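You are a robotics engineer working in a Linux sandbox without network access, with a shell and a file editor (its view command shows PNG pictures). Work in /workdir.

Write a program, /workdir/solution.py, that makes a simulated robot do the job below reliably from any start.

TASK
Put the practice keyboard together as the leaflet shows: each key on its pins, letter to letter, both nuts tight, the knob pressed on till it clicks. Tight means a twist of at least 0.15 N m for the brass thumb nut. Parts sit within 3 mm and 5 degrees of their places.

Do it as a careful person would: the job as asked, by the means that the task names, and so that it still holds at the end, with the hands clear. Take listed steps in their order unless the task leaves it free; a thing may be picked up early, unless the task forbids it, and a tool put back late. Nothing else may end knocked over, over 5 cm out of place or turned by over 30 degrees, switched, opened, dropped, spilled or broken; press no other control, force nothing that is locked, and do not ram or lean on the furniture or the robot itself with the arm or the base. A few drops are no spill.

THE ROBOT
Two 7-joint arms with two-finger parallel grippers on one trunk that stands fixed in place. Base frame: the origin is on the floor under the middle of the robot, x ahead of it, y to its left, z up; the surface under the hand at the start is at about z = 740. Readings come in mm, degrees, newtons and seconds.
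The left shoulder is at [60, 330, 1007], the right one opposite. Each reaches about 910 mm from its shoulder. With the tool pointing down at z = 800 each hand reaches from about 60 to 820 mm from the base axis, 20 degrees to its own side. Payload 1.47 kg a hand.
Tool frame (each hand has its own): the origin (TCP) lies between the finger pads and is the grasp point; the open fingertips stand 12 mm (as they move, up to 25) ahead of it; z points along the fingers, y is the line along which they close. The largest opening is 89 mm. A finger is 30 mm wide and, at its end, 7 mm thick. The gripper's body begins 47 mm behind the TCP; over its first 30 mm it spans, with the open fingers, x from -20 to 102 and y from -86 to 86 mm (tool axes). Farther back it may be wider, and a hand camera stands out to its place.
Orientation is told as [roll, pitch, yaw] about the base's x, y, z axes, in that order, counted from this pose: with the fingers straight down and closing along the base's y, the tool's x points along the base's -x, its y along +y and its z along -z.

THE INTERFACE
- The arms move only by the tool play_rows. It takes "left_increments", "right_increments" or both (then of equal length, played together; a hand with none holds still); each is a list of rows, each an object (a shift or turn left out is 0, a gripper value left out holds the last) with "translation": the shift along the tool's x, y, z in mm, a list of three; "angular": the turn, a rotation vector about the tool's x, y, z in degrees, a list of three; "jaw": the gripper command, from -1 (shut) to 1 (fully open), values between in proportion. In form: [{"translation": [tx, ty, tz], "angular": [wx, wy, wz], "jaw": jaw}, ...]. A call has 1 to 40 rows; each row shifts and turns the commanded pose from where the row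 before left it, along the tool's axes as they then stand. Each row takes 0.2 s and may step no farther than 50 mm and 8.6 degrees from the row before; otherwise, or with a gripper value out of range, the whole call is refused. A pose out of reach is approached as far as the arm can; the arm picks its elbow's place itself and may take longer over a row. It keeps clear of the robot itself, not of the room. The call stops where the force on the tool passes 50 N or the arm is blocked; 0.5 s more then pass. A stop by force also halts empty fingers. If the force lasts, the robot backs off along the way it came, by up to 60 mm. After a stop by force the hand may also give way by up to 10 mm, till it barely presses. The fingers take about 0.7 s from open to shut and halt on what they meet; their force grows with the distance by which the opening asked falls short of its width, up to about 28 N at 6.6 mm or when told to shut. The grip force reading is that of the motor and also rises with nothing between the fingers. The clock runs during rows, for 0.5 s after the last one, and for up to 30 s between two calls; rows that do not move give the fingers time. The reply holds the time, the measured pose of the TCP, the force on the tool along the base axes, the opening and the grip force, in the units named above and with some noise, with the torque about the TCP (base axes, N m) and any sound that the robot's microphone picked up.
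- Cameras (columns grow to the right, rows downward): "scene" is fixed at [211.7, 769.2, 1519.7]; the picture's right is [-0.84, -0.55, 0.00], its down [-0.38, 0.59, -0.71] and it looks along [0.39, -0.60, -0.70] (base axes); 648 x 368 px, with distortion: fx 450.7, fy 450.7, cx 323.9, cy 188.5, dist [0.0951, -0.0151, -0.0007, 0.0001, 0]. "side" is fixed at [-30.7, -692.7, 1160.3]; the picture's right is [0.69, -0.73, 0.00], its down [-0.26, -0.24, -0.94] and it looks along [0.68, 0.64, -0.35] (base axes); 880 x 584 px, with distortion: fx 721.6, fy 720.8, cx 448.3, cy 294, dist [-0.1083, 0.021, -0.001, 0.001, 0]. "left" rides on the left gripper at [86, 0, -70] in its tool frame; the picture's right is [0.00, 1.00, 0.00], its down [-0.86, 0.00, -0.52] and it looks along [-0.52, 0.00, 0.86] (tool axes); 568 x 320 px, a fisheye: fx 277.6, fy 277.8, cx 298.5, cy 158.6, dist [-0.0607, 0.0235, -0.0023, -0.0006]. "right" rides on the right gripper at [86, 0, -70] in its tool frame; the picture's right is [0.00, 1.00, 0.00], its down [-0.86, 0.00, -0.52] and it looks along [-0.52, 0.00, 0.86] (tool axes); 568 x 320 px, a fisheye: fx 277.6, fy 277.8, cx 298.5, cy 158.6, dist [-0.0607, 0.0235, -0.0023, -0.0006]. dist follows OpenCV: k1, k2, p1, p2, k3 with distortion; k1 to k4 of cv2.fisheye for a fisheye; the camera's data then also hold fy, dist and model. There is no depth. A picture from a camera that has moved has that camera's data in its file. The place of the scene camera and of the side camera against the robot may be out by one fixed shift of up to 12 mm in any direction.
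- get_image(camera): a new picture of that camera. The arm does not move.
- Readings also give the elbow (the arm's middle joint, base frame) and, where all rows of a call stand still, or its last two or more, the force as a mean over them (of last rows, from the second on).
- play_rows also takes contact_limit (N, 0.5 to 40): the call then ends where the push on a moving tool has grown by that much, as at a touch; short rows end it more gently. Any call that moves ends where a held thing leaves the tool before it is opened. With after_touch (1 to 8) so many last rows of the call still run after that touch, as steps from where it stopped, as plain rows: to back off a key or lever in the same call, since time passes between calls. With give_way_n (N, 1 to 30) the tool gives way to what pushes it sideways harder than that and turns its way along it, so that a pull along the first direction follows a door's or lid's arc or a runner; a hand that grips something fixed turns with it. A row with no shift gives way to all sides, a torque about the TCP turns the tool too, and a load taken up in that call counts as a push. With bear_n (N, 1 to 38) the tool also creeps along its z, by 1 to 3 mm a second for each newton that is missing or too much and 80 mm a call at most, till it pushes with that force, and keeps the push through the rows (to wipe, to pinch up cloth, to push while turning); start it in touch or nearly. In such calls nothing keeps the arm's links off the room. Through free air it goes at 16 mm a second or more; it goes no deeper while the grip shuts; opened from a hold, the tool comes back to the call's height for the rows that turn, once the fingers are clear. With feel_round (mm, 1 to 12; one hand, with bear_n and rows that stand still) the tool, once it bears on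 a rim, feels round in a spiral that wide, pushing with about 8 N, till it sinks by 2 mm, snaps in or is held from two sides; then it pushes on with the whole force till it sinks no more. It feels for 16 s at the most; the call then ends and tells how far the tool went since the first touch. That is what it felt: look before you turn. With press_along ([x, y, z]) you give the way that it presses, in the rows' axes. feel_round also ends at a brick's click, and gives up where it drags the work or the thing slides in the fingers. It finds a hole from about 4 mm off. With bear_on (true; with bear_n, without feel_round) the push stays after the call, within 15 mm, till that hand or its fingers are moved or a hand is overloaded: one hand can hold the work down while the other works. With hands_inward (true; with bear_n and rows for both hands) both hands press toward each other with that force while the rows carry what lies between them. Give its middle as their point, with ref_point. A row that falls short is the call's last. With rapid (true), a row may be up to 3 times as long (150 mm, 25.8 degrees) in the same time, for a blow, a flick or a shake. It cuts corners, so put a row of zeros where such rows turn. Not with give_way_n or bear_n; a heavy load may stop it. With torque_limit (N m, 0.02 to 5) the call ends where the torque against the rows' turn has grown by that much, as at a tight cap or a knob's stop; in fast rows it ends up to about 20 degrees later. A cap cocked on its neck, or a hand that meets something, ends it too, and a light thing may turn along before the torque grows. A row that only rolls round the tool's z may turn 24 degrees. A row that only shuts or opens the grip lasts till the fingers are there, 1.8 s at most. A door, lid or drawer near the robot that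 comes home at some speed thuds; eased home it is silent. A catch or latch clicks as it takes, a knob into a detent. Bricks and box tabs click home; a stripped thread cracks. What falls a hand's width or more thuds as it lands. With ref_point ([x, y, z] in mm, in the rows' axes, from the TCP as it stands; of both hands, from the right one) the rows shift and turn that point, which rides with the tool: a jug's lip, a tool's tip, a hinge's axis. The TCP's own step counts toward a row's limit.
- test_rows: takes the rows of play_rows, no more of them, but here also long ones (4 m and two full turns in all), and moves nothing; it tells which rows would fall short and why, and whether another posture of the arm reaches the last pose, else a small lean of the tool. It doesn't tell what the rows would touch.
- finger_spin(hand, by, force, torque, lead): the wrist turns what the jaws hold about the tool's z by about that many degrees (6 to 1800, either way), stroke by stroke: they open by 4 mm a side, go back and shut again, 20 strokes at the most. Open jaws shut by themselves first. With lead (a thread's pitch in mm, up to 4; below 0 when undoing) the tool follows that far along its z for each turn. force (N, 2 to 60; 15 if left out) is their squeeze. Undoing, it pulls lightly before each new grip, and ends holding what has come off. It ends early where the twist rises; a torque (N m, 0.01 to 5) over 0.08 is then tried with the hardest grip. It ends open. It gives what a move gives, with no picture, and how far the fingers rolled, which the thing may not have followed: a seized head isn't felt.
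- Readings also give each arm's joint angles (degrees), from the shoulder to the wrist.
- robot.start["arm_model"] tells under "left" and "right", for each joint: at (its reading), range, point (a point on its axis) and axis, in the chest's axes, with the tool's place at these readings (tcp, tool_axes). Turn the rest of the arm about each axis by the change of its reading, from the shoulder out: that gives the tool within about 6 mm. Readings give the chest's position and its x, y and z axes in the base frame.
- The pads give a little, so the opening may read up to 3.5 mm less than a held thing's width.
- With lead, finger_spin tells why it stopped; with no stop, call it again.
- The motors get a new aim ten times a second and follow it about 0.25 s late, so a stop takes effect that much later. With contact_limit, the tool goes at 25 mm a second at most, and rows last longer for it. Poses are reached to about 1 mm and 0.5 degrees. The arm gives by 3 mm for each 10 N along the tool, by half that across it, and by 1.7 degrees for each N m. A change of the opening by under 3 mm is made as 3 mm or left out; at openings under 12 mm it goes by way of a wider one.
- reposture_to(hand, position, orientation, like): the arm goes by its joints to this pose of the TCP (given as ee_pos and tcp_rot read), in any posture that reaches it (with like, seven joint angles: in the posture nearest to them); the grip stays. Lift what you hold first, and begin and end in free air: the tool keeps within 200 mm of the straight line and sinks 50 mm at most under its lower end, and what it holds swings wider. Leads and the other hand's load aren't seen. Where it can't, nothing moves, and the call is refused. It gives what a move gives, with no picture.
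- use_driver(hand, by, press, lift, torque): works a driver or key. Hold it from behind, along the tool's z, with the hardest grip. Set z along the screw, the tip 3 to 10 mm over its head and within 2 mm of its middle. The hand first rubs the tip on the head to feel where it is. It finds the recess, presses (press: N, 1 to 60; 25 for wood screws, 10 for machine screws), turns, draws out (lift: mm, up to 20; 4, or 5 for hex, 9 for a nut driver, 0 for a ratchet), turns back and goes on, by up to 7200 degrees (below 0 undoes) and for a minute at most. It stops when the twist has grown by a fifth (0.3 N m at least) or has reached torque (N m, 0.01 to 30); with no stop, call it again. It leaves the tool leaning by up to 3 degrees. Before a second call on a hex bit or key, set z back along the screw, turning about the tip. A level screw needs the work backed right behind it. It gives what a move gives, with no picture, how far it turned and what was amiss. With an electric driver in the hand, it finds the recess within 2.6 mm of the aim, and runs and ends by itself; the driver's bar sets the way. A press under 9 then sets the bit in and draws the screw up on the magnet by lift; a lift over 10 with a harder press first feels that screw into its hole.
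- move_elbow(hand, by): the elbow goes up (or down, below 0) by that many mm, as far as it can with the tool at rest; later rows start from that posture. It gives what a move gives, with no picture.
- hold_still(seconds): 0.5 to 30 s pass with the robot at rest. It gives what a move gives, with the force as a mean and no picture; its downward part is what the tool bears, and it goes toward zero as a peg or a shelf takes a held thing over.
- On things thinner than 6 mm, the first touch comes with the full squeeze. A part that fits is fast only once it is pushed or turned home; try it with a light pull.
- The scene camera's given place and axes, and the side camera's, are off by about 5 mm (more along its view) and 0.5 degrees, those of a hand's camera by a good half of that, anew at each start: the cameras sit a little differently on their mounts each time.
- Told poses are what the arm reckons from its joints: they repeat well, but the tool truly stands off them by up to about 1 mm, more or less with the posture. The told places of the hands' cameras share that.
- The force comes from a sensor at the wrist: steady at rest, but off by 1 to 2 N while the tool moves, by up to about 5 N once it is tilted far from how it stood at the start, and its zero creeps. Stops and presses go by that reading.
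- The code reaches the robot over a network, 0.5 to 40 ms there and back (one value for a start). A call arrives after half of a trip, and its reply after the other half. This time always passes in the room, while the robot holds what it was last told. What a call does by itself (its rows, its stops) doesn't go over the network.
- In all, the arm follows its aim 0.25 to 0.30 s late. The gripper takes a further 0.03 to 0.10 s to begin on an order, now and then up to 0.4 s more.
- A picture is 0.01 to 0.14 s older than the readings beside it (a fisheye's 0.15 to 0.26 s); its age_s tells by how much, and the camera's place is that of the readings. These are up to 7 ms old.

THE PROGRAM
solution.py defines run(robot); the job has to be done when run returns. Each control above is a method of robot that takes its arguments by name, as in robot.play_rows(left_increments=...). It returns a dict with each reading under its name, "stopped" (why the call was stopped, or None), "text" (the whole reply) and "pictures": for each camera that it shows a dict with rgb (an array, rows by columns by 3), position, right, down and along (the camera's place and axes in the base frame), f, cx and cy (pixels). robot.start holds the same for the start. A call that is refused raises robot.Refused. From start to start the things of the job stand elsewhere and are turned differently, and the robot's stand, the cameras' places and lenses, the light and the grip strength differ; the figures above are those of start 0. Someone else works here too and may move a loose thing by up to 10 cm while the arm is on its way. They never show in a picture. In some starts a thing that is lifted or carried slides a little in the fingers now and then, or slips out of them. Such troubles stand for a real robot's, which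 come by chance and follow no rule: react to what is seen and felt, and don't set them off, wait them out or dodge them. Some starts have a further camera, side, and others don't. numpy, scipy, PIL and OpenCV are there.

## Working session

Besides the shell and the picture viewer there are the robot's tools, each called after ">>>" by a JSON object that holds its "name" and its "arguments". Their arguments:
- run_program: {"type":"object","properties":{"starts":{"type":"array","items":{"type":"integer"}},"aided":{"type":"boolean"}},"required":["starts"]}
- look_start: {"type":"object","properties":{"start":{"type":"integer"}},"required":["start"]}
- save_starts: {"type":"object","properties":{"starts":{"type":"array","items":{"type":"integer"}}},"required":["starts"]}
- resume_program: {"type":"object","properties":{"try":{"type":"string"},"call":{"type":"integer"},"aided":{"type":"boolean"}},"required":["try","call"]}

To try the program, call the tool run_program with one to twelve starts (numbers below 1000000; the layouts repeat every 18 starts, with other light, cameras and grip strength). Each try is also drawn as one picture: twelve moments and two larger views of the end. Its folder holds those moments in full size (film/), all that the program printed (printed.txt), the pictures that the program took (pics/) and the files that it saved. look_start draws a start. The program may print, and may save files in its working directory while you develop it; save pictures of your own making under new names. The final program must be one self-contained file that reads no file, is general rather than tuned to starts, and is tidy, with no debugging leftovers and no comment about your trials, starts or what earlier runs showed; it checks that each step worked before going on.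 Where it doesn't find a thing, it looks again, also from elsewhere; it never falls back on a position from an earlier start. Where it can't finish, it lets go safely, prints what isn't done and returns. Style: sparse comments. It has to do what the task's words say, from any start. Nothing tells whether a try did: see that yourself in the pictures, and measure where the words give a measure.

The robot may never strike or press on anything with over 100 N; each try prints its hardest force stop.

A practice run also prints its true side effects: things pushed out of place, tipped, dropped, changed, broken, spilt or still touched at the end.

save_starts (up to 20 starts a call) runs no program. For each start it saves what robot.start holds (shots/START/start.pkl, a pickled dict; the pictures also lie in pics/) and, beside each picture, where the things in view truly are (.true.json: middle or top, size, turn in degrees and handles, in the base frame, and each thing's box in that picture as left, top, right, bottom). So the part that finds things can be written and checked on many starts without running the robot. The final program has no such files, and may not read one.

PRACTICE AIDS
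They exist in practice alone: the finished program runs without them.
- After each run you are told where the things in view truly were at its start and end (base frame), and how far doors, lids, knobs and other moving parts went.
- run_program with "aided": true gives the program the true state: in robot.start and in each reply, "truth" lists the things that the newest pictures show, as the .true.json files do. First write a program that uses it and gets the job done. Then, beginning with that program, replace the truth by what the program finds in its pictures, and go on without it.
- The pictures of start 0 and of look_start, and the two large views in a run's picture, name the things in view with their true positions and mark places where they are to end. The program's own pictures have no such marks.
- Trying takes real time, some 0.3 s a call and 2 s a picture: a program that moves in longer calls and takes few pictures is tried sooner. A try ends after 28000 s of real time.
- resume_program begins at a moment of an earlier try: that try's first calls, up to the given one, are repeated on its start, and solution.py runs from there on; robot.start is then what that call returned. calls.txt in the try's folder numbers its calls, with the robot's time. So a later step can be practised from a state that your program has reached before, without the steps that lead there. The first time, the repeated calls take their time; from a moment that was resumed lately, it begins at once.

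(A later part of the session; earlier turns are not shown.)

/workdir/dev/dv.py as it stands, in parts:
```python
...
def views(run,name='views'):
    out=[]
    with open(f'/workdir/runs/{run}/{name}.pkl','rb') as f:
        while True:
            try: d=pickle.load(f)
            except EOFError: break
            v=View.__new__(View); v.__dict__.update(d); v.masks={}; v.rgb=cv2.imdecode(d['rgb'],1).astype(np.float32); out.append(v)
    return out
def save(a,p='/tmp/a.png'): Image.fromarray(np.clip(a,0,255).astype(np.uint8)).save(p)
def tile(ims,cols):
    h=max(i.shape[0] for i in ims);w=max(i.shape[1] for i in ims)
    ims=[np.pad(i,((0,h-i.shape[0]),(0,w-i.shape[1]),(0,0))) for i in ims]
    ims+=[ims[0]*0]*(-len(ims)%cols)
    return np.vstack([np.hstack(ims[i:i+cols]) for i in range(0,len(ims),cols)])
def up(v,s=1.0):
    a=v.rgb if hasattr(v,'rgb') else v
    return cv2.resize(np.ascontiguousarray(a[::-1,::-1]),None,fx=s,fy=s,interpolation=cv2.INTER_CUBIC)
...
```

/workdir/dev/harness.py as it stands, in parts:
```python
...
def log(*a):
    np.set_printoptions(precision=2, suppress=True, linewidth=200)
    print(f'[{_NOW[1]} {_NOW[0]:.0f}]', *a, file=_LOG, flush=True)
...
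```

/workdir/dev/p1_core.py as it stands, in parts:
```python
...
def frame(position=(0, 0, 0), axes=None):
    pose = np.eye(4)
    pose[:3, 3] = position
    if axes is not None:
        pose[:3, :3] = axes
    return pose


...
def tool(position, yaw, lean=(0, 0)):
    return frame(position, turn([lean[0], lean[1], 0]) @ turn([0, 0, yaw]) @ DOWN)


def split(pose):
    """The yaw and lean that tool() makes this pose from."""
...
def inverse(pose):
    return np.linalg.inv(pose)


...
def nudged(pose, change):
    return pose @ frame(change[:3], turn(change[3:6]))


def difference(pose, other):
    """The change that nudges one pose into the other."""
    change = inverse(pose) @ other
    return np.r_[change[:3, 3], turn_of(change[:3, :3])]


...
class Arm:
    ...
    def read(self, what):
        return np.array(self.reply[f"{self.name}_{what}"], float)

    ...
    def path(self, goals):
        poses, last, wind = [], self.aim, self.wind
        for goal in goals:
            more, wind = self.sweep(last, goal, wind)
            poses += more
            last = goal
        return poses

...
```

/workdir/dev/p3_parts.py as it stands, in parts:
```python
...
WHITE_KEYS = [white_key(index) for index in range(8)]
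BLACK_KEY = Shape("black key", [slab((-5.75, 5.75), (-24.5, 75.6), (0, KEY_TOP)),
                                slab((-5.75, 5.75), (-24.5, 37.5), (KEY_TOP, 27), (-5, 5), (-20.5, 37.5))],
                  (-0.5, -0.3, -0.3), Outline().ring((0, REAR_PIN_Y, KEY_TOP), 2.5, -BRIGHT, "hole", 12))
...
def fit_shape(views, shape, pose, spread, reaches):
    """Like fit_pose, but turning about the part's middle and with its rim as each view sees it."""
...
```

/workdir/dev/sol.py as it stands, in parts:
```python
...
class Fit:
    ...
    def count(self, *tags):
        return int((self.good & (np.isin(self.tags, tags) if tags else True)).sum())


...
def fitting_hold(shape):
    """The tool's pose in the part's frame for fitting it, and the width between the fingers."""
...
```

>>> {"name": "run_program", "arguments": {"starts": [4,5,6,8,9,10,11,12]}}

```text
start 4: the program ran to its end; ended at 360 s after 239 calls; force stops 0; side effects: none; picture: runs/012_start4/film.png
truly, at the start (base frame, mm): low c piano key middle [633.0, 381.0, 748.0], turned 110.0 degrees; black piano key middle [391.0, 141.0, 753.0], turned 103.0 degrees; note d piano key middle [747.0, -303.0, 748.0], turned -18.0 degrees; black piano key middle [382.0, -51.0, 753.0], turned 85.0 degrees; note e piano key middle [573.0, 492.0, 748.0], turned 77.0 degrees; note f piano key middle [585.0, -260.0, 748.0], turned -1.0 degrees; black piano key middle [450.0, -339.0, 753.0], turned -127.0 degrees; note g piano key middle [281.0, 275.0, 748.0], turned 100.0 degrees; black piano key middle [415.0, 426.0, 753.0], turned -5.0 degrees; note a piano key middle [442.0, -172.0, 748.0], turned 79.0 degrees; black piano key middle [637.0, -129.0, 753.0], turned -85.0 degrees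; note b piano key middle [849.0, 352.0, 748.0], turned -35.0 degrees; high c piano key middle [642.0, 292.0, 748.0], turned -94.0 degrees; top panel middle [728.0, 87.0, 746.0], turned -83.0 degrees; brass thumb nut middle [613.0, -392.0, 748.0], turned 26.0 degrees; brass thumb nut middle [660.0, -192.0, 748.0], turned 158.0 degrees
truly, at the end (base frame, mm): low c piano key middle [575.0, 148.0, 770.0], turned -90.0 degrees; black piano key middle [600.0, 110.0, 775.0], turned -90.0 degrees; note d piano key middle [575.0, 125.0, 770.0], turned -90.0 degrees; black piano key middle [599.0, 69.0, 775.0], turned -90.0 degrees; note e piano key middle [574.0, 101.0, 770.0], turned -90.0 degrees; note f piano key middle [575.0, 77.0, 770.0], turned -90.0 degrees; black piano key middle [600.0, 42.0, 775.0], turned -90.0 degrees; note g piano key middle [281.0, 275.0, 748.0], turned 100.0 degrees; black piano key middle [600.0, 139.0, 775.0], turned -91.0 degrees; note a piano key middle [442.0, -172.0, 748.0], turned 79.0 degrees; black piano key middle [599.0, 15.0, 775.0], turned -90.0 degrees; note b piano key middle [849.0, 352.0, 748.0], turned -35.0 degrees; high c piano key middle [642.0, 292.0, 748.0], turned -94.0 degrees; top panel middle [728.0, 87.0, 746.0], turned -83.0 degrees; brass thumb nut middle [613.0, -392.0, 748.0], turned 26.0 degrees; brass thumb nut middle [660.0, -192.0, 748.0], turned 158.0 degrees

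start 5: the program ran to its end; ended at 377 s after 240 calls; force stops 0; side effects: none; picture: runs/012_start5/film.png
truly, at the start (base frame, mm): low c piano key middle [607.0, 324.0, 748.0], turned 102.0 degrees; black piano key middle [440.0, 127.0, 753.0], turned 5.0 degrees; note d piano key middle [722.0, -278.0, 748.0], turned 171.0 degrees; black piano key middle [359.0, -69.0, 753.0], turned -77.0 degrees; note e piano key middle [716.0, 536.0, 748.0], turned 97.0 degrees; note f piano key middle [704.0, -161.0, 748.0], turned -94.0 degrees; black piano key middle [530.0, -297.0, 753.0], turned 102.0 degrees; note g piano key middle [328.0, 333.0, 748.0], turned -146.0 degrees; black piano key middle [444.0, 532.0, 753.0], turned -126.0 degrees; note a piano key middle [538.0, -217.0, 748.0], turned 59.0 degrees; black piano key middle [412.0, 36.0, 753.0], turned 106.0 degrees; note b piano key middle [540.0, 529.0, 748.0], turned 2.0 degrees; high c piano key middle [724.0, 391.0, 748.0], turned 96.0 degrees; top panel middle [710.0, 86.0, 746.0], turned -90.0 degrees; brass thumb nut middle [376.0, -256.0, 748.0], turned -59.0 degrees; brass thumb nut middle [533.0, -361.0, 748.0], turned -120.0 degrees
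truly, at the end (base frame, mm): low c piano key middle [575.0, 148.0, 770.0], turned -90.0 degrees; black piano key middle [600.0, 110.0, 775.0], turned -90.0 degrees; note d piano key middle [574.0, 125.0, 770.0], turned -90.0 degrees; black piano key middle [599.0, 15.0, 775.0], turned -90.0 degrees; note e piano key middle [575.0, 101.0, 770.0], turned -90.0 degrees; note f piano key middle [704.0, -161.0, 748.0], turned -94.0 degrees; black piano key middle [599.0, 43.0, 775.0], turned -90.0 degrees; note g piano key middle [328.0, 333.0, 748.0], turned -146.0 degrees; black piano key middle [600.0, 138.0, 775.0], turned -90.0 degrees; note a piano key middle [538.0, -217.0, 748.0], turned 59.0 degrees; black piano key middle [599.0, 69.0, 775.0], turned -90.0 degrees; note b piano key middle [540.0, 529.0, 748.0], turned 2.0 degrees; high c piano key middle [724.0, 391.0, 748.0], turned 96.0 degrees; top panel middle [710.0, 86.0, 746.0], turned -90.0 degrees; brass thumb nut middle [376.0, -256.0, 748.0], turned -59.0 degrees; brass thumb nut middle [533.0, -361.0, 748.0], turned -120.0 degrees

start 6: the program ran to its end; ended at 343 s after 229 calls; force stops 1, the hardest at 50 N; side effects: none; picture: runs/012_start6/film.png
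truly, at the start (base frame, mm): low c piano key middle [751.0, 290.0, 748.0], turned -75.0 degrees; black piano key middle [634.0, 404.0, 753.0], turned -17.0 degrees; note d piano key middle [653.0, -324.0, 748.0], turned 97.0 degrees; black piano key middle [448.0, -136.0, 753.0], turned 4.0 degrees; note e piano key middle [552.0, 562.0, 748.0], turned 64.0 degrees; note f piano key middle [852.0, -321.0, 748.0], turned -33.0 degrees; black piano key middle [358.0, -139.0, 753.0], turned 52.0 degrees; note g piano key middle [517.0, 341.0, 748.0], turned -81.0 degrees; black piano key middle [760.0, 518.0, 753.0], turned -83.0 degrees; note a piano key middle [394.0, 19.0, 748.0], turned -137.0 degrees; black piano key middle [517.0, -159.0, 753.0], turned 180.0 degrees; note b piano key middle [792.0, 415.0, 748.0], turned -74.0 degrees; high c piano key middle [445.0, 475.0, 748.0], turned 97.0 degrees; top panel middle [770.0, 80.0, 746.0], turned -91.0 degrees; brass thumb nut middle [827.0, 71.0, 748.0], turned -171.0 degrees; brass thumb nut middle [682.0, -181.0, 748.0], turned 148.0 degrees
truly, at the end (base frame, mm): low c piano key middle [625.0, 148.0, 770.0], turned -90.0 degrees; black piano key middle [649.0, 139.0, 775.0], turned -90.0 degrees; note d piano key middle [653.0, -324.0, 748.0], turned 97.0 degrees; black piano key middle [650.0, 42.0, 775.0], turned -90.0 degrees; note e piano key middle [552.0, 562.0, 748.0], turned 64.0 degrees; note f piano key middle [852.0, -321.0, 748.0], turned -33.0 degrees; black piano key middle [649.0, 69.0, 775.0], turned -90.0 degrees; note g piano key middle [517.0, 341.0, 748.0], turned -81.0 degrees; black piano key middle [650.0, 110.0, 775.0], turned -90.0 degrees; note a piano key middle [394.0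, 19.0, 748.0], turned -137.0 degrees; black piano key middle [649.0, 15.0, 775.0], turned -90.0 degrees; note b piano key middle [792.0, 415.0, 748.0], turned -74.0 degrees; high c piano key middle [445.0, 475.0, 748.0], turned 97.0 degrees; top panel middle [770.0, 80.0, 746.0], turned -91.0 degrees; brass thumb nut middle [827.0, 71.0, 748.0], turned -171.0 degrees; brass thumb nut middle [682.0, -181.0, 748.0], turned 148.0 degrees

start 8: the program ran to its end; ended at 334 s after 224 calls; force stops 0; side effects: none; picture: runs/012_start8/film.png
truly, at the start (base frame, mm): low c piano key middle [700.0, 353.0, 748.0], turned -91.0 degrees; black piano key middle [545.0, 282.0, 753.0], turned -93.0 degrees; note d piano key middle [433.0, -223.0, 748.0], turned -92.0 degrees; black piano key middle [879.0, -256.0, 753.0], turned -114.0 degrees; note e piano key middle [523.0, 422.0, 748.0], turned -67.0 degrees; note f piano key middle [706.0, -193.0, 748.0], turned 74.0 degrees; black piano key middle [459.0, -286.0, 753.0], turned -85.0 degrees; note g piano key middle [486.0, 340.0, 748.0], turned -83.0 degrees; black piano key middle [363.0, 201.0, 753.0], turned 147.0 degrees; note a piano key middle [504.0, -150.0, 748.0], turned -116.0 degrees; black piano key middle [609.0, -273.0, 753.0], turned -77.0 degrees; note b piano key middle [759.0, 409.0, 748.0], turned -85.0 degrees; high c piano key middle [696.0, 305.0, 748.0], turned -88.0 degrees; top panel middle [745.0, 59.0, 746.0], turned -93.0 degrees; brass thumb nut middle [403.0, 64.0, 748.0], turned -145.0 degrees; brass thumb nut middle [663.0, -338.0, 748.0], turned -179.0 degrees
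truly, at the end (base frame, mm): low c piano key middle [575.0, 148.0, 770.0], turned -90.0 degrees; black piano key middle [600.0, 138.0, 775.0], turned -90.0 degrees; note d piano key middle [433.0, -223.0, 748.0], turned -92.0 degrees; black piano key middle [599.0, 43.0, 775.0], turned -90.0 degrees; note e piano key middle [523.0, 422.0, 748.0], turned -67.0 degrees; note f piano key middle [706.0, -193.0, 748.0], turned 74.0 degrees; black piano key middle [600.0, 16.0, 775.0], turned -90.0 degrees; note g piano key middle [486.0, 340.0, 748.0], turned -83.0 degrees; black piano key middle [599.0, 110.0, 775.0], turned -90.0 degrees; note a piano key middle [504.0, -150.0, 748.0], turned -116.0 degrees; black piano key middle [599.0, 69.0, 775.0], turned -90.0 degrees; note b piano key middle [759.0, 409.0, 748.0], turned -85.0 degrees; high c piano key middle [696.0, 305.0, 748.0], turned -88.0 degrees; top panel middle [745.0, 59.0, 746.0], turned -93.0 degrees; brass thumb nut middle [403.0, 64.0, 748.0], turned -145.0 degrees; brass thumb nut middle [663.0, -338.0, 748.0], turned -179.0 degrees

start 9: the program ran to its end; ended at 364 s after 238 calls; force stops 0; side effects: none; picture: runs/012_start9/film.png
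truly, at the start (base frame, mm): low c piano key middle [592.0, 419.0, 748.0], turned -22.0 degrees; black piano key middle [432.0, 106.0, 753.0], turned -163.0 degrees; note d piano key middle [518.0, -222.0, 748.0], turned -85.0 degrees; black piano key middle [579.0, -153.0, 753.0], turned -109.0 degrees; note e piano key middle [493.0, 489.0, 748.0], turned -176.0 degrees; note f piano key middle [771.0, -228.0, 748.0], turned 89.0 degrees; black piano key middle [719.0, -359.0, 753.0], turned 61.0 degrees; note g piano key middle [367.0, 208.0, 748.0], turned -99.0 degrees; black piano key middle [684.0, 598.0, 753.0], turned -62.0 degrees; note a piano key middle [426.0, -158.0, 748.0], turned -77.0 degrees; black piano key middle [661.0, -254.0, 753.0], turned 2.0 degrees; note b piano key middle [749.0, 451.0, 748.0], turned -172.0 degrees; high c piano key middle [639.0, 308.0, 748.0], turned -97.0 degrees; top panel middle [715.0, 119.0, 746.0], turned -92.0 degrees; brass thumb nut middle [796.0, -297.0, 748.0], turned 98.0 degrees; brass thumb nut middle [735.0, -283.0, 748.0], turned 12.0 degrees
truly, at the end (base frame, mm): low c piano key middle [575.0, 148.0, 770.0], turned -90.0 degrees; black piano key middle [600.0, 110.0, 775.0], turned -90.0 degrees; note d piano key middle [575.0, 125.0, 770.0], turned -90.0 degrees; black piano key middle [599.0, 16.0, 775.0], turned -90.0 degrees; note e piano key middle [575.0, 101.0, 770.0], turned -90.0 degrees; note f piano key middle [771.0, -228.0, 748.0], turned 89.0 degrees; black piano key middle [599.0, 43.0, 775.0], turned -90.0 degrees; note g piano key middle [367.0, 208.0, 748.0], turned -99.0 degrees; black piano key middle [600.0, 138.0, 775.0], turned -90.0 degrees; note a piano key middle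 [426.0, -158.0, 748.0], turned -77.0 degrees; black piano key middle [600.0, 69.0, 775.0], turned -90.0 degrees; note b piano key middle [749.0, 451.0, 748.0], turned -172.0 degrees; high c piano key middle [639.0, 308.0, 748.0], turned -97.0 degrees; top panel middle [715.0, 119.0, 746.0], turned -92.0 degrees; brass thumb nut middle [796.0, -297.0, 748.0], turned 98.0 degrees; brass thumb nut middle [735.0, -283.0, 748.0], turned 12.0 degrees

start 10: the program ran to its end; ended at 155 s after 98 calls; force stops 0; side effects: none; picture: runs/012_start10/film.png
truly, at the start (base frame, mm): low c piano key middle [679.0, 340.0, 748.0], turned -92.0 degrees; black piano key middle [418.0, 348.0, 753.0], turned -81.0 degrees; note d piano key middle [467.0, -178.0, 748.0], turned 49.0 degrees; black piano key middle [395.0, -292.0, 753.0], turned -73.0 degrees; note e piano key middle [533.0, 402.0, 748.0], turned -89.0 degrees; note f piano key middle [801.0, -316.0, 748.0], turned -156.0 degrees; black piano key middle [609.0, -365.0, 753.0], turned -119.0 degrees; note g piano key middle [453.0, 555.0, 748.0], turned -134.0 degrees; black piano key middle [529.0, 301.0, 753.0], turned -89.0 degrees; note a piano key middle [425.0, 215.0, 748.0], turned -16.0 degrees; black piano key middle [418.0, -21.0, 753.0], turned 16.0 degrees; note b piano key middle [656.0, 478.0, 748.0], turned -68.0 degrees; high c piano key middle [696.0, 289.0, 748.0], turned -87.0 degrees; top panel middle [737.0, 102.0, 746.0], turned -100.0 degrees; brass thumb nut middle [628.0, -117.0, 748.0], turned -6.0 degrees; brass thumb nut middle [894.0, -157.0, 748.0], turned -14.0 degrees
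truly, at the end (base frame, mm): low c piano key middle [679.0, 340.0, 748.0], turned -92.0 degrees; black piano key middle [418.0, 348.0, 753.0], turned -81.0 degrees; note d piano key middle [467.0, -178.0, 748.0], turned 49.0 degrees; black piano key middle [395.0, -292.0, 753.0], turned -73.0 degrees; note e piano key middle [533.0, 402.0, 748.0], turned -89.0 degrees; note f piano key middle [801.0, -316.0, 748.0], turned -156.0 degrees; black piano key middle [600.0, 16.0, 775.0], turned -90.0 degrees; note g piano key middle [453.0, 555.0, 748.0], turned -134.0 degrees; black piano key middle [529.0, 301.0, 753.0], turned -89.0 degrees; note a piano key middle [425.0, 215.0, 748.0], turned -16.0 degrees; black piano key middle [600.0, 42.0, 775.0], turned -90.0 degrees; note b piano key middle [656.0, 478.0, 748.0], turned -68.0 degrees; high c piano key middle [696.0, 289.0, 748.0], turned -87.0 degrees; top panel middle [737.0, 102.0, 746.0], turned -100.0 degrees; brass thumb nut middle [628.0, -117.0, 748.0], turned -6.0 degrees; brass thumb nut middle [894.0, -157.0, 748.0], turned -14.0 degrees
Not done: the left arm did not get there (out of reach)

start 11: the program ran to its end; ended at 443 s after 343 calls; force stops 0; side effects: none; picture: runs/012_start11/film.png
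truly, at the start (base frame, mm): low c piano key middle [688.0, 352.0, 748.0], turned -88.0 degrees; black piano key middle [351.0, 220.0, 753.0], turned 71.0 degrees; note d piano key middle [402.0, -108.0, 748.0], turned -86.0 degrees; black piano key middle [365.0, -61.0, 753.0], turned 81.0 degrees; note e piano key middle [510.0, 551.0, 748.0], turned 108.0 degrees; note f piano key middle [732.0, -248.0, 748.0], turned -74.0 degrees; black piano key middle [464.0, -240.0, 753.0], turned -157.0 degrees; note g piano key middle [477.0, 385.0, 748.0], turned 93.0 degrees; black piano key middle [627.0, 467.0, 753.0], turned 109.0 degrees; note a piano key middle [576.0, -126.0, 748.0], turned -66.0 degrees; black piano key middle [727.0, -181.0, 753.0], turned 95.0 degrees; note b piano key middle [807.0, 502.0, 748.0], turned 156.0 degrees; high c piano key middle [678.0, 289.0, 748.0], turned -99.0 degrees; top panel middle [733.0, 76.0, 746.0], turned -95.0 degrees; brass thumb nut middle [412.0, 2.0, 748.0], turned 154.0 degrees; brass thumb nut middle [572.0, -294.0, 748.0], turned 34.0 degrees
truly, at the end (base frame, mm): low c piano key middle [688.0, 352.0, 748.0], turned -88.0 degrees; black piano key middle [599.0, 139.0, 775.0], turned -90.0 degrees; note d piano key middle [402.0, -108.0, 748.0], turned -86.0 degrees; black piano key middle [599.0, 69.0, 775.0], turned -91.0 degrees; note e piano key middle [510.0, 551.0, 748.0], turned 108.0 degrees; note f piano key middle [732.0, -248.0, 748.0], turned -74.0 degrees; black piano key middle [598.0, 15.0, 775.0], turned -90.0 degrees; note g piano key middle [477.0, 385.0, 748.0], turned 93.0 degrees; black piano key middle [599.0, 111.0, 775.0], turned -90.0 degrees; note a piano key middle [576.0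, -126.0, 748.0], turned -66.0 degrees; black piano key middle [721.0, -135.0, 753.0], turned -120.0 degrees; note b piano key middle [807.0, 502.0, 748.0], turned 156.0 degrees; high c piano key middle [678.0, 289.0, 748.0], turned -99.0 degrees; top panel middle [733.0, 76.0, 746.0], turned -95.0 degrees; brass thumb nut middle [412.0, 2.0, 748.0], turned 154.0 degrees; brass thumb nut middle [572.0, -294.0, 748.0], turned 34.0 degrees

start 12: the program ran to its end; ended at 392 s after 239 calls; force stops 0; side effects: none; picture: runs/012_start12/film.png
truly, at the start (base frame, mm): low c piano key middle [540.0, 626.0, 748.0], turned -53.0 degrees; black piano key middle [409.0, 338.0, 753.0], turned -7.0 degrees; note d piano key middle [705.0, -148.0, 748.0], turned -57.0 degrees; black piano key middle [416.0, 12.0, 753.0], turned 117.0 degrees; note e piano key middle [574.0, 505.0, 748.0], turned -86.0 degrees; note f piano key middle [692.0, -15.0, 748.0], turned -97.0 degrees; black piano key middle [538.0, -152.0, 753.0], turned -151.0 degrees; note g piano key middle [575.0, 449.0, 748.0], turned -90.0 degrees; black piano key middle [642.0, 593.0, 753.0], turned 14.0 degrees; note a piano key middle [577.0, -65.0, 748.0], turned -93.0 degrees; black piano key middle [538.0, -253.0, 753.0], turned 68.0 degrees; note b piano key middle [850.0, 448.0, 748.0], turned -75.0 degrees; high c piano key middle [658.0, 387.0, 748.0], turned 93.0 degrees; top panel middle [767.0, 177.0, 746.0], turned -87.0 degrees; brass thumb nut middle [823.0, -214.0, 748.0], turned -84.0 degrees; brass thumb nut middle [415.0, -69.0, 748.0], turned 58.0 degrees
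truly, at the end (base frame, mm): low c piano key middle [625.0, 248.0, 770.0], turned -90.0 degrees; black piano key middle [650.0, 142.0, 775.0], turned -90.0 degrees; note d piano key middle [483.0, 361.0, 748.0], turned -60.0 degrees; black piano key middle [650.0, 115.0, 775.0], turned -90.0 degrees; note e piano key middle [574.0, 505.0, 748.0], turned -86.0 degrees; note f piano key middle [692.0, -15.0, 748.0], turned -97.0 degrees; black piano key middle [649.0, 210.0, 775.0], turned -90.0 degrees; note g piano key middle [575.0, 449.0, 748.0], turned -90.0 degrees; black piano key middle [650.0, 169.0, 775.0], turned -90.0 degrees; note a piano key middle [577.0, -65.0, 748.0], turned -93.0 degrees; black piano key middle [650.0, 239.0, 775.0], turned -90.0 degrees; note b piano key middle [850.0, 448.0, 748.0], turned -75.0 degrees; high c piano key middle [658.0, 387.0, 748.0], turned 93.0 degrees; top panel middle [767.0, 177.0, 746.0], turned -87.0 degrees; brass thumb nut middle [823.0, -214.0, 748.0], turned -84.0 degrees; brass thumb nut middle [415.0, -69.0, 748.0], turned 58.0 degrees
```

```bash
cd /workdir/runs; cat > /workdir/dev/brief.sh <<'E'
for r in "$@"; do echo "== $r"; grep -h "TROUBLE\|missed\|NOT SEATED\|travel\|MISSING\|real\|fetch\|Trace\|NOTE" /workdir/runs/$r/log.txt | sed 's/np.float64//g; s/array//g; s/parts \([0-9]*\) .*MISSING/parts \1 MISSING/' | cut -c1-170; echo "downs: $(grep -h ' down ' /workdir/runs/$r/log.txt | grep -v TROUBLE | awk '{printf "%s ", $4}')"; grep -h "heard\|left the\|leaves" /workdir/runs/$r/mycalls.txt | sed 's/\[[^]]*\]//g' | cut -c1-220; done
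E
sh /workdir/dev/brief.sh 012_start{4,5,6,8,9,10,11,12}
```

```text
== 012_start4
[166 238] travel right 261 3 [ 732.52 -345.41  834.35]
[174 254] travel right 270 4 [530.23 125.91 827.24]
[239 360] real 736.136664390564 cpu 22.274441953
downs: 0.3 -0.1 -0.1 0.1 1.0 -0.4 7.9 -0.0 0.3 -0.2 
== 012_start5
[192 295] fetch E left 39 [ 4.7  -4.   27.67] (89.99999999999999, ([ 0., -0.])) [386. 168. 740.] 30
[199 310] missed 0.0 0.0
[201 312] TROUBLE the fingers missed the E [720.8 541.8 788.8]
[208 323] fetch E left 27 [ 4.7  20.   27.67] (89.99999999999999, ([ 0., -0.])) [698. 552. 740.] 30
[240 377] real 719.6295051574707 cpu 28.88613195
downs: 0.7 0.9 0.5 0.5 0.8 0.8 -0.0 0.7 
== 012_start6
[77 126] TROUBLE the black key has shifted in the fingers [612.2  41.6 834.8]
[88 141] parts 2 MISSING black key
[177 268] fetch black key left 23 [  0.   -14.    27.63] (-89.99999999999999, ([ 0., -0.])) [698. 480. 740.] -60
[229 343] real 649.9834420681 cpu 41.444893667
downs: 0.2 -0.4 -0.0 0.0 -0.0 0.3 
== 012_start8
[68 99] fetch black key right 14 [ 0.   25.   27.63] (-89.99999999999999, ([ 0., -0.])) [ 434. -288.  740.] -120
[96 143] NOT SEATED
[96 143] fetch black key right 51 [ -0.   -21.37  31.56] (89.99999999999999, ([24., -0.])) [ 602. -120.  740.] -90
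[127 183] fetch black key left 28 [ 0.   25.   27.63] (-89.99999999999999, ([ 0., -0.])) [410. 240. 740.] -60
[159 234] NOT SEATED
[159 234] fetch black key right 15 [ 0.   25.   27.63] (-89.99999999999999, ([ 0., -0.])) [ 578. -120.  740.] -90
[191 283] fetch low C left 39 [-4.7  20.   27.67] (-89.99999999999999, ([ 0., -0.])) [386. 240. 740.] -60
[224 334] real 628.3059570789337 cpu 26.99799522
downs: 0.3 -0.0 0.7 0.3 0.3 -0.1 
== 012_start9
[88 131] travel right 139 2 [ 728.   -363.73  839.  ]
[95 143] travel right 117 3 [560.35  42.24 831.21]
[119 190] TROUBLE the black key has shifted in the fingers [561.9  69.3 832.1]
[150 231] fetch black key left 35 [ 0.   25.   27.63] (-89.99999999999999, ([ 0., -0.])) [386. 264. 740.] -60
[238 364] real 720.1524918079376 cpu 27.857471704
downs: -0.1 0.1 1.3 1.0 0.8 1.5 -0.3 0.0 
== 012_start10
[50 66] travel right 171 4 [ 598.7  -358.87  838.88]
[93 147] TROUBLE the left arm did not get there (out of reach) [ 380.7 -249.7  858.1]
[95 149] TROUBLE the left arm did not get there (out of reach) [ 380.1 -249.3  858. ]
[97 151] TROUBLE the left arm did not get there (out of reach) [ 380.  -249.3  858. ]
[98 155] real 298.24791979789734 cpu 20.202982077
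downs: 0.5 0.7 
== 012_start11
[50 64] parts 12 MISSING black key
[81 110] parts 22 MISSING black key
[194 259] TROUBLE the black key did not go down [588.5  15.6 807.4]
[331 418] TROUBLE the black key did not go down [586.2  42.  807.4]
[343 443] real 953.7810225486755 cpu 51.715724239
downs: 0.2 2.0 4.6 4.8 4.8 4.7 4.7 7.0 4.8 4.8 4.8 4.7 4.6 5.3 4.8 1.0 -0.3 16.8 4.6 4.5 7.4 6.9 4.5 4.3 4.6 8.0 4.7 4.5 4.7 4.5 
== 012_start12
[138 210] fetch black key right 49 [ 0.   25.   27.63] (89.99999999999999, ([ 0., -0.])) [ 554. -168.  740.] 60
[171 272] fetch low C left 39 [-4.7  -4.   27.67] (-89.99999999999999, ([ 0., -0.])) [458. 576. 740.] -30
[202 318] fetch D right 42 [ 0.   -4.   27.67] (89.99999999999999, ([ 0., -0.])) [458. 168. 740.] 0
[226 371] TROUBLE the D has shifted in the fingers [579.1 222.7 826. ]
[239 392] real 736.6519701480865 cpu 33.848674141
downs: 0.3 10.1 3.5 -0.0 0.2 1.6 1.6 
```

```bash
cd /workdir/runs; f(){ sed 's/np.float64//g; s/array//g' | cut -c1-${1:-200}; }; echo 6; awk -F'[][ ]' '$2>=68 && $2<=125' 012_start6/log.txt | f; grep -n "force" 012_start6/mycalls.txt | f 500; echo 9;  awk -F'[][ ]' '$2>=105 && $2<=135' 012_start9/log.txt | f; echo 11; awk -F'[][ ]' '$2>=105' 012_start11/log.txt | f | grep -v "down 4" ; echo 12; awk -F'[][ ]' '$2>=200' 012_start12/log.txt | f
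```

```text
6
[70 112] view 19 right
[70 112] take black key ((1.09), ([ 0.35, -0.96, -0.34, -0.  , -0.  ,  0.27]))
[73 116] gripped 0.0 11.9 [-0.38 -0.28 -0.61 -0.1  -0.    0.18]
[77 126] view 20 right
[77 126] held [-3.65 -0.   -0.41 -0.   -0.09  0.  ] 7 0.1 dot 0 11.6
[77 126] TROUBLE the black key has shifted in the fingers [612.2  41.6 834.8]
[77 126] checkpoint 77
[80 133] laid 0.0 11.6
[85 138] view 21 right
[88 141] view 22 right
[88 141] parts 2 black key[ 447. -136.]1.08 A[394.  18.]0.99 D[ 652. -324.]0.99 F[ 852. -320.]0.98 high C[444. 473.]0.95 knob[496. 421.]0.95 black key[635. 403.]0.93 black key[760. 517.]0.91 low C[750
[91 150] view 23 right
[94 153] view 24 right
[97 156] view 25 right
[100 159] view 26 right
[104 165] view 27 left
[107 169] view 28 left
[110 172] view 29 left
[113 175] view 30 left
[116 178] view 31 left
[119 181] view 32 left
[119 181] parts 10 F[ 852. -320.]0.98 high C[445. 473.]0.98 D[ 652. -324.]0.98 knob[496. 421.]0.97 black key[760. 517.]0.96 low C[750. 290.]0.94 A[395.  18.]0.93 black key[ 357. -139.]0.92 black key[6
[119 181] checkpoint 119
[119 181] plan black key [634.87 403.83 753.07] left 11 27.5
[122 194] view 33 left
[122 194] take black key ((0.81), ([-0.1 ,  0.01, -0.38, -0.  ,  0.  ,  0.1 ]))
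[125 198] gripped 0.0 11.9 [ 0.64 -0.31  0.32  0.1   0.1  -0.07]
73:73 115.7 play_rows {'right_increments': 1} [367.4, -146.4, 779.3] [0.1, 0.0, 141.4] [0.0, -0.3, 0.1] [0.06, 0.05, 0.0] 11.9 28.0 [26.8, 1.5, 4.0, 152.0, -0.4, 26.5, 69.7] [112.1, -299.8, 1297.9] stops so far: 1, the hardest at 50 N | stopped in row 1 (right hand): the force on the tool passed its limit at 50 N (the readings are from after the stop); the commanded pose is now the measured one
186:186 286.8 play_rows {'left_increments': 9, 'contact_limit': 2} [686.8, 472.8, 766.6] [0.2, 0.0, -150.1] [-0.1, 0.2, 0.3] [-0.03, -0.03, 0.0] 11.9 28.0 [17.7, 58.0, -45.3, 79.1, 43.9, 61.0, -5.5] [326.9, 284.1, 1131.0] stops so far: 1, the hardest at 50 N | stopped in row 9 (left hand): the force on the tool changed by as much as was asked; the commanded pose now lies on the row's line, as far along as the tool got
9
[108 164] view 24 right
[108 164] base [-0.18  0.06 -0.14  0.   -0.    0.01] 124 70 0 0.95 [0.05 0.04 0.02]
[108 164] seated black [0.16 0.18 0.23] -0.47996044389132764
[108 164] checkpoint 108
[108 164] plan black key [ 660.93 -255.1   753.18] right 35 27.5
[111 174] view 25 right
[111 174] take black key ((0.91), ([-0.1 ,  0.86, -0.18, -0.  ,  0.  , -0.35]))
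[114 177] gripped 0.0 11.9 [-0.17 -0.24  1.24 -0.1  -0.   -0.05]
[119 190] view 26 right
[119 190] held [-1.41  0.38 -0.06  0.01  0.01  0.18] 13 0.26 dot 0 11.6
[119 190] TROUBLE the black key has shifted in the fingers [561.9  69.3 832.1]
[119 190] checkpoint 119
[122 197] laid 5.7042737810805875 11.6
[127 201] view 27 right
[130 204] view 28 right
[130 204] parts 2 black key[686. 598.]1.07 G[367. 207.]0.99 low C[593. 419.]0.99 B[750. 451.]0.99 E[493. 488.]0.99 D[ 517. -222.]0.97 knob[425. 401.]0.95 high C[640. 308.]0.93 F[ 770. -231.]0.85 black
[130 204] checkpoint 130
[130 204] plan black key [ 579.96 -120.57  753.35] right 7 27.5
[133 212] view 29 right
[133 212] take black key ((0.83), ([-0.24, -0.09, -0.36, -0.  ,  0.  ,  0.07]))
11
[108 170] view 30 left
[108 170] held [-0.24  0.16 -0.68  0.17 -0.14 -0.41] 45 0.62 dot 0 11.6
[108 170] base [ 0.07  0.33  0.14 -0.    0.    0.04] 126 70 0 0.99 [0.04 0.03 0.01]
[113 176] down 2.0 [ 0.   -0.25  0.  ] [-1.07  0.19 -1.98 -0.   -0.1  -0.05] [ 0.    0.1   0.5  -0.02  0.01  0.  ]
[118 180] view 31 left
[118 180] base [-0.13 -0.19  0.14 -0.    0.   -0.02] 128 70 0 0.99 [0.04 0.03 0.02]
[118 180] seated black [0.06 0.09 0.12] 0.14045733013479378
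[118 180] checkpoint 118
[118 180] plan black key [364.79 -60.62 753.18] left 29 27.5
[121 187] view 32 left
[121 187] take black key ((1.03), ([-0.26, -1.38,  0.09,  0.  ,  0.  ,  0.13]))
[124 191] gripped 0.0 11.9 [-0.    0.04  1.1  -0.1  -0.2   0.18]
[128 200] view 33 left
[128 200] held [-1.61  0.09 -0.12  0.11  0.01 -0.2 ] 30 0.47 dot 0 11.2
[128 200] base [ 0.09 -0.46  0.25  0.    0.    0.02] 123 60 0 0.97 [0.04 0.03 0.02]
[160 228] down 7.0 [0.  0.6 0. ] [ 0.32 -0.24 -6.96 -0.    0.2  -0.15] [-3.1   0.2  -0.3   0.01  0.1   0.02]
[189 255] down 5.3 [ 0.  -1.8  0. ] [-0.68  0.26 -5.26 -0.3  -0.2   0.05] [ 3.7  -0.4  -0.7   0.04 -0.02  0.02]
[194 259] TROUBLE the black key did not go down [588.5  15.6 807.4]
[194 259] checkpoint 194
[197 266] laid 9.163198223442917 11.2
[202 271] view 34 left
[205 274] view 35 left
[205 274] parts 2 black key[ 464. -240.]1.08 black key[ 729. -179.]1.04 black key[529. 301.]1.03 G[477. 385.]0.99 low C[688. 353.]0.99 A[ 575. -125.]0.99 E[510. 551.]0.99 high C[679. 289.]0.99 D[ 402.
[205 274] checkpoint 205
[205 274] plan black key [528.75 300.91 753.44] left 8 27.5
[208 284] view 36 left
[208 284] take black key ((0.85), ([-0.1 ,  0.22,  0.38,  0.  ,  0.  ,  0.01]))
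[211 288] gripped 0.0 11.9 [-0.19  0.32  0.46 -0.    0.1  -0.04]
[215 293] view 37 left
[215 293] held [ 0.39  0.19 -0.39  0.1  -0.12 -0.36] 51 0.68 dot 0 11.9
[215 293] base [-0.21 -0.36  0.13  0.    0.   -0.2 ] 128 70 0 0.99 [0.04 0.03 0.01]
[220 301] down 1.0 [ 0.   -0.25  0.  ] [-0.28 -0.01 -1.02 -0.1   0.2   0.36] [ 0.1   0.   -0.1   0.    0.01 -0.01]
[225 305] view 38 left
[225 305] base [ 0.17 -0.15  0.43 -0.    0.   -0.01] 128 70 0 0.98 [0.04 0.03 0.02]
[225 305] seated black [0.07 0.1  0.12] -0.3786096587204999
[225 305] checkpoint 225
[225 305] plan black key [ 463.86 -239.55  752.67] right 32 27.5
[229 311] view 39 right
[229 311] take black key ((0.97), ([-0.42,  0.07,  0.01,  0.  , -0.  , -0.09]))
[232 315] gripped 0.0 11.9 [-0.05 -0.11 -0.09  0.    0.1  -0.12]
[236 320] view 40 right
[236 320] held [ 0.29 -0.05  0.26 -0.    0.14  0.36] 38 0.56 dot 0 11.9
[236 320] base [-0.01 -1.01  0.38  0.    0.   -0.07] 122 70 0 0.96 [0.04 0.03 0.02]
[238 324] down -0.3 [ 0.   -0.25  0.  ] [-0.4   0.19  0.32  0.2  -0.1  -0.03] [ 0.   -0.1   0.3   0.02  0.   -0.01]
[243 328] view 41 right
[243 328] base [-0.21 -0.06 -0.03  0.    0.    0.03] 122 70 0 0.95 [0.05 0.04 0.02]
[243 328] seated black [0.07 0.11 0.15] 0.49459963742612434
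[243 328] checkpoint 243
[243 328] plan black key [ 729.36 -179.33  753.46] right 17 27.5
[246 335] view 42 right
[246 335] take black key ((0.96), ([-1.33,  1.6 , -0.17, -0.  , -0.  , -0.1 ]))
[249 338] gripped 0.0 11.9 [-0.05 -0.35  0.82 -0.   -0.1  -0.1 ]
[253 348] view 43 right
[253 348] held [-1.47 -0.28 -0.1   0.02  0.01 -0.19] 23 0.38 dot 0 11.2
[253 348] base [-0.22  0.01  0.19 -0.    0.    0.01] 124 70 0 0.95 [0.04 0.03 0.02]
[258 354] down 16.8 [ 0.   -0.25  0.  ] [ -0.21  -0.61 -16.79  -0.    -0.    -0.18] [ 0.2  -0.2   0.2  -0.02  0.01 -0.03]
[276 370] down 7.4 [-0.8 -0.3  0. ] [-0.25 -0.71 -7.39  0.3   0.    0.12] [ 0.2  -0.7   0.2  -0.01  0.01 -0.04]
[282 375] down 6.9 [0.  0.6 0. ] [ 0.45 -0.41 -6.89  0.4   0.5   0.02] [-4.1  -0.4   1.1   0.01  0.1  -0.01]
[306 395] down 8.0 [ 0.  -0.3 -0.7] [-0.27 -0.9  -7.99  0.   -0.1   0.26] [-1.5  -0.5   0.1   0.01  0.01  0.02]
[331 418] TROUBLE the black key did not go down [586.2  42.  807.4]
[331 418] checkpoint 331
[334 425] laid 7.088634123743645 11.2
[339 431] view 44 right
[342 434] view 45 right
[342 434] parts 2 G[477. 385.]0.99 low C[688. 353.]0.99 E[510. 551.]0.99 high C[679. 289.]0.99 F[ 732. -247.]0.98 D[ 402. -108.]0.98 black key[ 721. -135.]0.98 knob[699. 407.]0.95 B[807. 503.]0.92 A[ 
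[342 434] checkpoint 342
[343 443] real 953.7810225486755 cpu 51.715724239
12
[202 318] view 35 left
[202 318] base [-0.19  0.23  0.04  0.    0.    0.01] 127 70 0 0.97 [0.07 0.05 0.02]
[202 318] seated low C [ 0.29 -0.21  0.5  -0.3  -0.02  0.3 ] 137 0.93 dot 24
[202 318] checkpoint 202
[202 318] plan D [ 706.09 -147.21  748.21] left 1030 38.5
[202 318] fetch D right 42 [ 0.   -4.   27.67] (89.99999999999999, ([ 0., -0.])) [458. 168. 740.] 0
[207 335] view 36 right
[207 335] take D ((0.96), ([ 0.  , -0.64, -0.08, -0.  ,  0.  ,  0.1 ]))
[210 338] gripped 0.0 13.2 [ 1.45 -2.3   0.9   0.1   0.4   0.37]
[213 346] laid 3.3332538776625147 13.2
[215 348] plan D [458. 169. 748.] left 44 38.5
[219 361] view 37 left
[219 361] take D ((0.93), ([ 1.12, -2.09,  0.22,  0.  , -0.  , -0.24]))
[222 364] gripped 0.0 22.4 [ 1.32  0.83  1.25 -0.2  -0.1   0.46]
[226 371] view 38 left
[226 371] held [-0.98  0.08  0.27  0.01  0.09 -0.03] 69 0.78 dot 8 22.4
[226 371] TROUBLE the D has shifted in the fingers [579.1 222.7 826. ]
[226 371] checkpoint 226
[230 379] laid 8.315340363746827 22.4
[235 383] view 39 left
[238 386] view 40 left
[238 386] parts 2 high C[658. 388.]0.98 A[578. -65.]0.98 E[575. 505.]0.98 G[575. 449.]0.97 knob[730. 457.]0.96 F[693. -14.]0.94 D[484. 361.]0.91 B[851. 448.]0.90 top panel[768. 177.]0.80 nut[416. -69.
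[238 386] checkpoint 238
[239 392] real 736.6519701480865 cpu 33.848674141
```

```bash
cd /workdir/dev; cat > /tmp/m.py <<'E'
import sys; sys.path.insert(0,'/workdir/dev')
from dv import *
# usage: m.py RUN:i,j,k RUN:... [-c cols] [-s scale] [-z] (z = zoom on the fingers)
a=sys.argv[1:]; cols=3; s=1.0; z=False; ims=[]
while a:
    x=a.pop(0)
    if x=='-c': cols=int(a.pop(0))
    elif x=='-s': s=float(a.pop(0))
    elif x=='-z': z=True
    else:
        r,i=x.split(':'); V=views(r)
        for k in i.split(','):
            im=up(V[int(k)])
            if z: im=255*(np.clip(im[0:260,190:350],0,255)/255)**0.7
            im=np.ascontiguousarray(cv2.resize(im,None,fx=s,fy=s,interpolation=cv2.INTER_CUBIC))
            cv2.putText(im,f'{r[-2:]}:{k}',(4,im.shape[0]-6),0,.6,(255,255,0),2); ims.append(im)
save(tile(ims,cols))
E
python3 /tmp/m.py -z -s 2 -c 5 012_start6:17,20 012_start9:23,26 012_start11:30,33,37,43 012_start12:34,38
```

```text
(no output)
```

View /tmp/a.png

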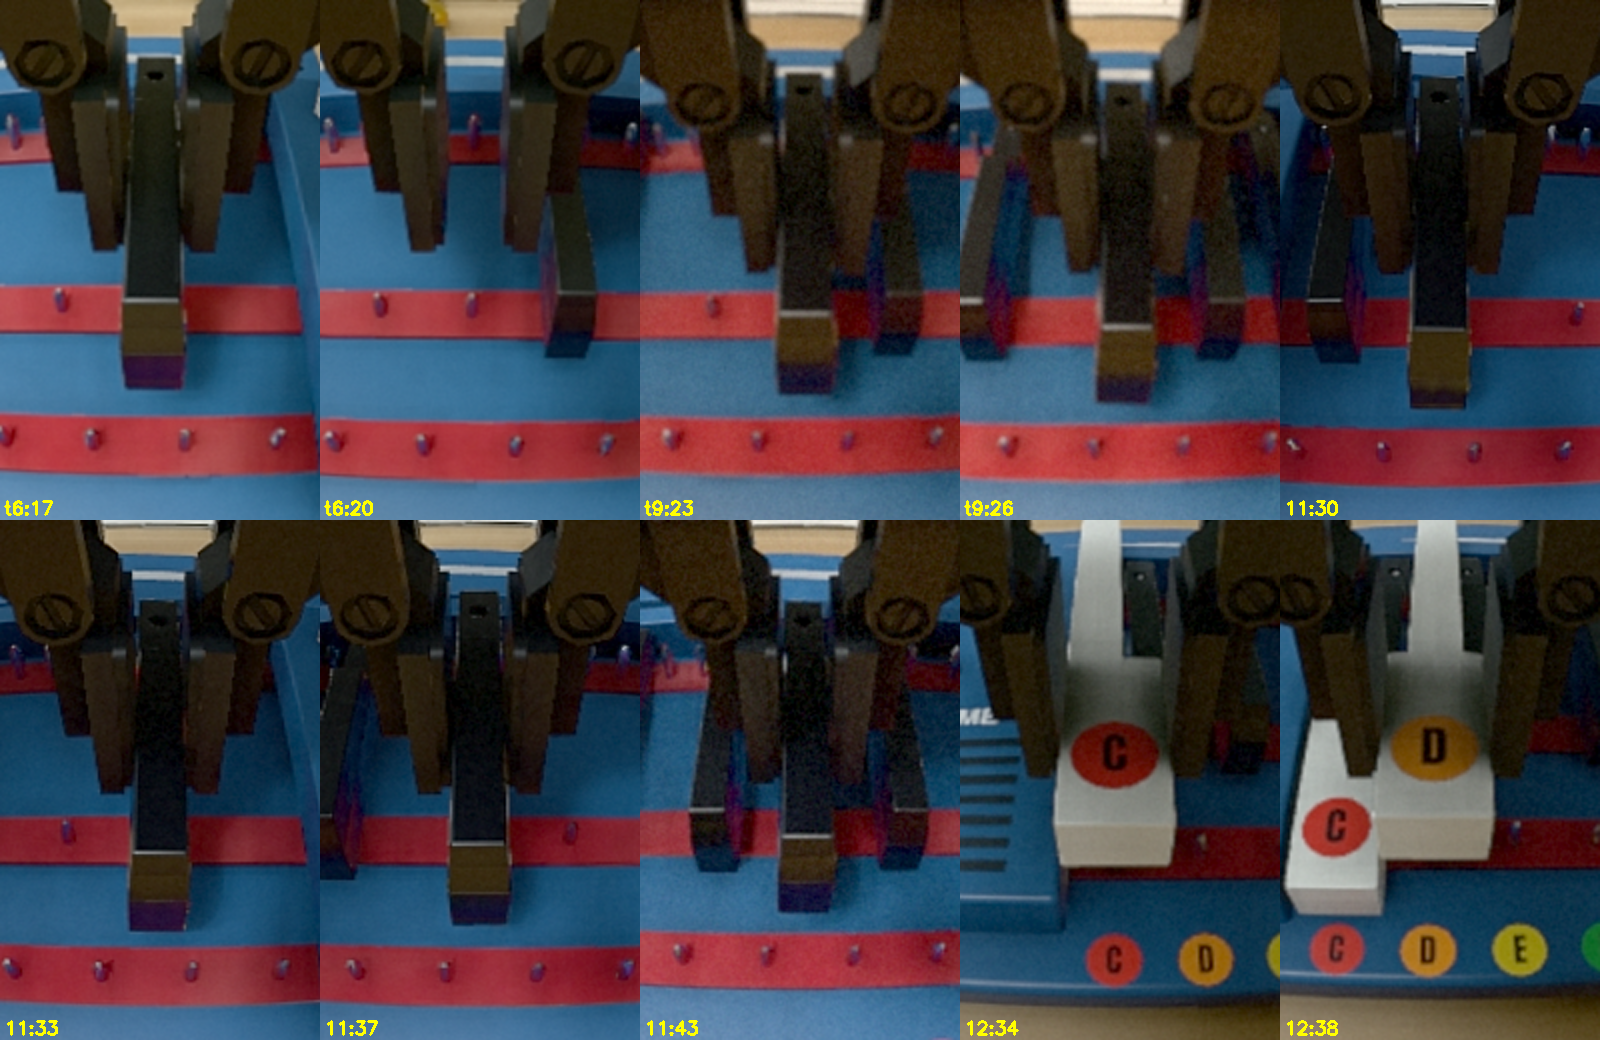

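```bash
cd /workdir/dev; sed -n 68,80p ../runs/012_start6/mycalls.txt | cut -c1-260; python3 /tmp/m.py -c 2 -s 1.5 012_start6:19,22; cat > /tmp/z.py <<'E'
import sys,re; sys.path.insert(0,'/workdir/dev')
from dv import *
for run in ['012_start%d'%i for i in (4,12)]:
    L=open(f'/workdir/runs/{run}/log.txt').read().split('\n'); V=views(run); shape=None
    for a,b in zip(L,L[1:]):
        if ' take ' in a: shape=[s for s in WHITE_KEYS+[BLACK_KEY] if f' take {s.name} (' in a][0]
        if ' gripped ' in a: g=np.array(a.split('[')[-1].strip(']').split(),float)
        if ' held ' in b and shape is not BLACK_KEY:
            v=V[int(a.split()[3])]; hold=nudged(fitting_hold(shape)[0],g*(1,0,1,0,1,0)); res=[]
            for dx in (-5,0,5):
              for dz in (0,4):
                pose=v.tool@frame((dx,0,dz))@inverse(hold)
                f=fit_shape([v],shape,pose,(0.4,4,4,3,.3,.4),((6,4),(3,2,1.5)))
                res.append((f.count(),f.count('dot'),difference(v.tool,f.pose@hold)))
            print(run,a,shape.name,*max(res,key=lambda r:r[0]))
E
python3 /tmp/z.py
```

```text
68 110.9 play_rows {'right_increments': 32} [366.9, -146.5, 839.8] [0.0, 0.1, 141.4] [0.1, -0.2, -0.2] [0.03, 0.01, 0.0] 59.5 0.0 [27.3, -8.9, 3.7, 150.1, 0.8, 38.9, 68.9] [63.9, -323.9, 1304.9] 
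69 112.0 hold_still {'seconds': 0.5}  
70 112.0 get_image {'camera': 'right'}  taken
71 113.2 play_rows {'right_increments': 2} [367.4, -146.6, 797.6] [0.1, 0.1, 141.5] [-0.6, -0.2, -0.5] [0.01, -0.08, 0.01] 27.5 0.0 [26.9, -1.8, 4.0, 151.7, 0.1, 30.3, 69.4] [97.1, -307.0, 1302.2] 
72 114.8 play_rows {'right_increments': 5, 'contact_limit': 4} [367.4, -146.4, 779.1] [0.1, 0.1, 141.4] [-0.1, -0.2, -0.3] [0.02, -0.01, 0.0] 27.5 0.0 [26.8, 1.6, 4.0, 152.0, -0.4, 26.4, 69.8] [112.0, -299.0, 1298.0] 
73 115.7 play_rows {'right_increments': 1} [367.4, -146.4, 779.3] [0.1, 0.0, 141.4] [0.0, -0.3, 0.1] [0.06, 0.05, 0.0] 11.9 28.0 [26.8, 1.5, 4.0, 152.0, -0.4, 26.5, 69.7] [112.1, -299.8, 1297.9] stops so far: 1, the hardest at 50 N | stopped in row 1 (right ha
74 116.7 play_rows {'right_increments': 2} [367.6, -146.5, 791.9] [0.0, 0.0, 141.5] [-0.1, -0.3, -0.4] [0.03, -0.02, 0.0] 11.6 0.0 [26.8, -0.8, 4.1, 151.8, 0.0, 29.0, 69.4] [101.0, -305.1, 1300.9] stops so far: 1, the hardest at 50 N
75 124.9 play_rows {'right_increments': 37} [612.4, 41.5, 834.8] [-0.2, 0.0, 0.1] [-0.3, -0.3, -0.3] [0.04, -0.04, -0.01] 11.6 0.1 [19.7, 49.3, 22.8, 69.5, -19.2, 64.9, -136.7] [292.0, -225.0, 1161.1] stops so far: 1, the hardest at 50 N
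76 126.0 hold_still {'seconds': 0.5}  stops so far: 1, the hardest at 50 N
77 126.0 get_image {'camera': 'right'}  taken
78 127.1 hold_still {'seconds': 0.5}  stops so far: 1, the hardest at 50 N
79 130.8 play_rows {'right_increments': 13} [615.1, -119.9, 792.7] [-0.1, 0.0, -0.3] [0.0, -0.3, -0.4] [0.05, 0.0, 0.0] 11.6 0.0 [1.8, 38.0, 22.6, 96.6, -18.4, 49.1, -147.4] [278.1, -303.0, 1208.0] stops so far: 1, the hardest at 50 N
80 133.2 play_rows {'right_increments': 9, 'contact_limit': 2} [615.5, -119.7, 775.9] [-0.1, -0.1, -0.3] [0.0, -0.4, -0.4] [0.05, -0.01, 0.0] 11.6 0.1 [2.2, 39.8, 22.0, 96.7, -19.3, 47.3, -146.9] [284.0, -302.0, 1201.0] stops so far: 1, the hardest at 50 N
012_start4 [155 225] view 32 left low C 67 23 [ 0.46  0.49 -0.81  0.02 -1.26  0.01]
012_start4 [178 267] view 35 right D 74 15 [ 0.24  0.11 -0.23 -0.    0.63 -0.21]
012_start4 [205 307] view 38 left E 62 18 [ 0.52  0.33 -0.93 -0.03 -2.34  0.38]
012_start4 [228 346] view 41 right F 73 23 [ 1.73  0.1  -2.29  0.02 -2.48  0.25]
012_start12 [192 308] view 34 left low C 69 24 [ 1.6   0.48 -1.85  0.11 -1.12 -0.36]
012_start12 [226 371] view 38 left D 75 17 [ 2.56 -0.17 -2.85 -0.01  1.22 -0.05]
```

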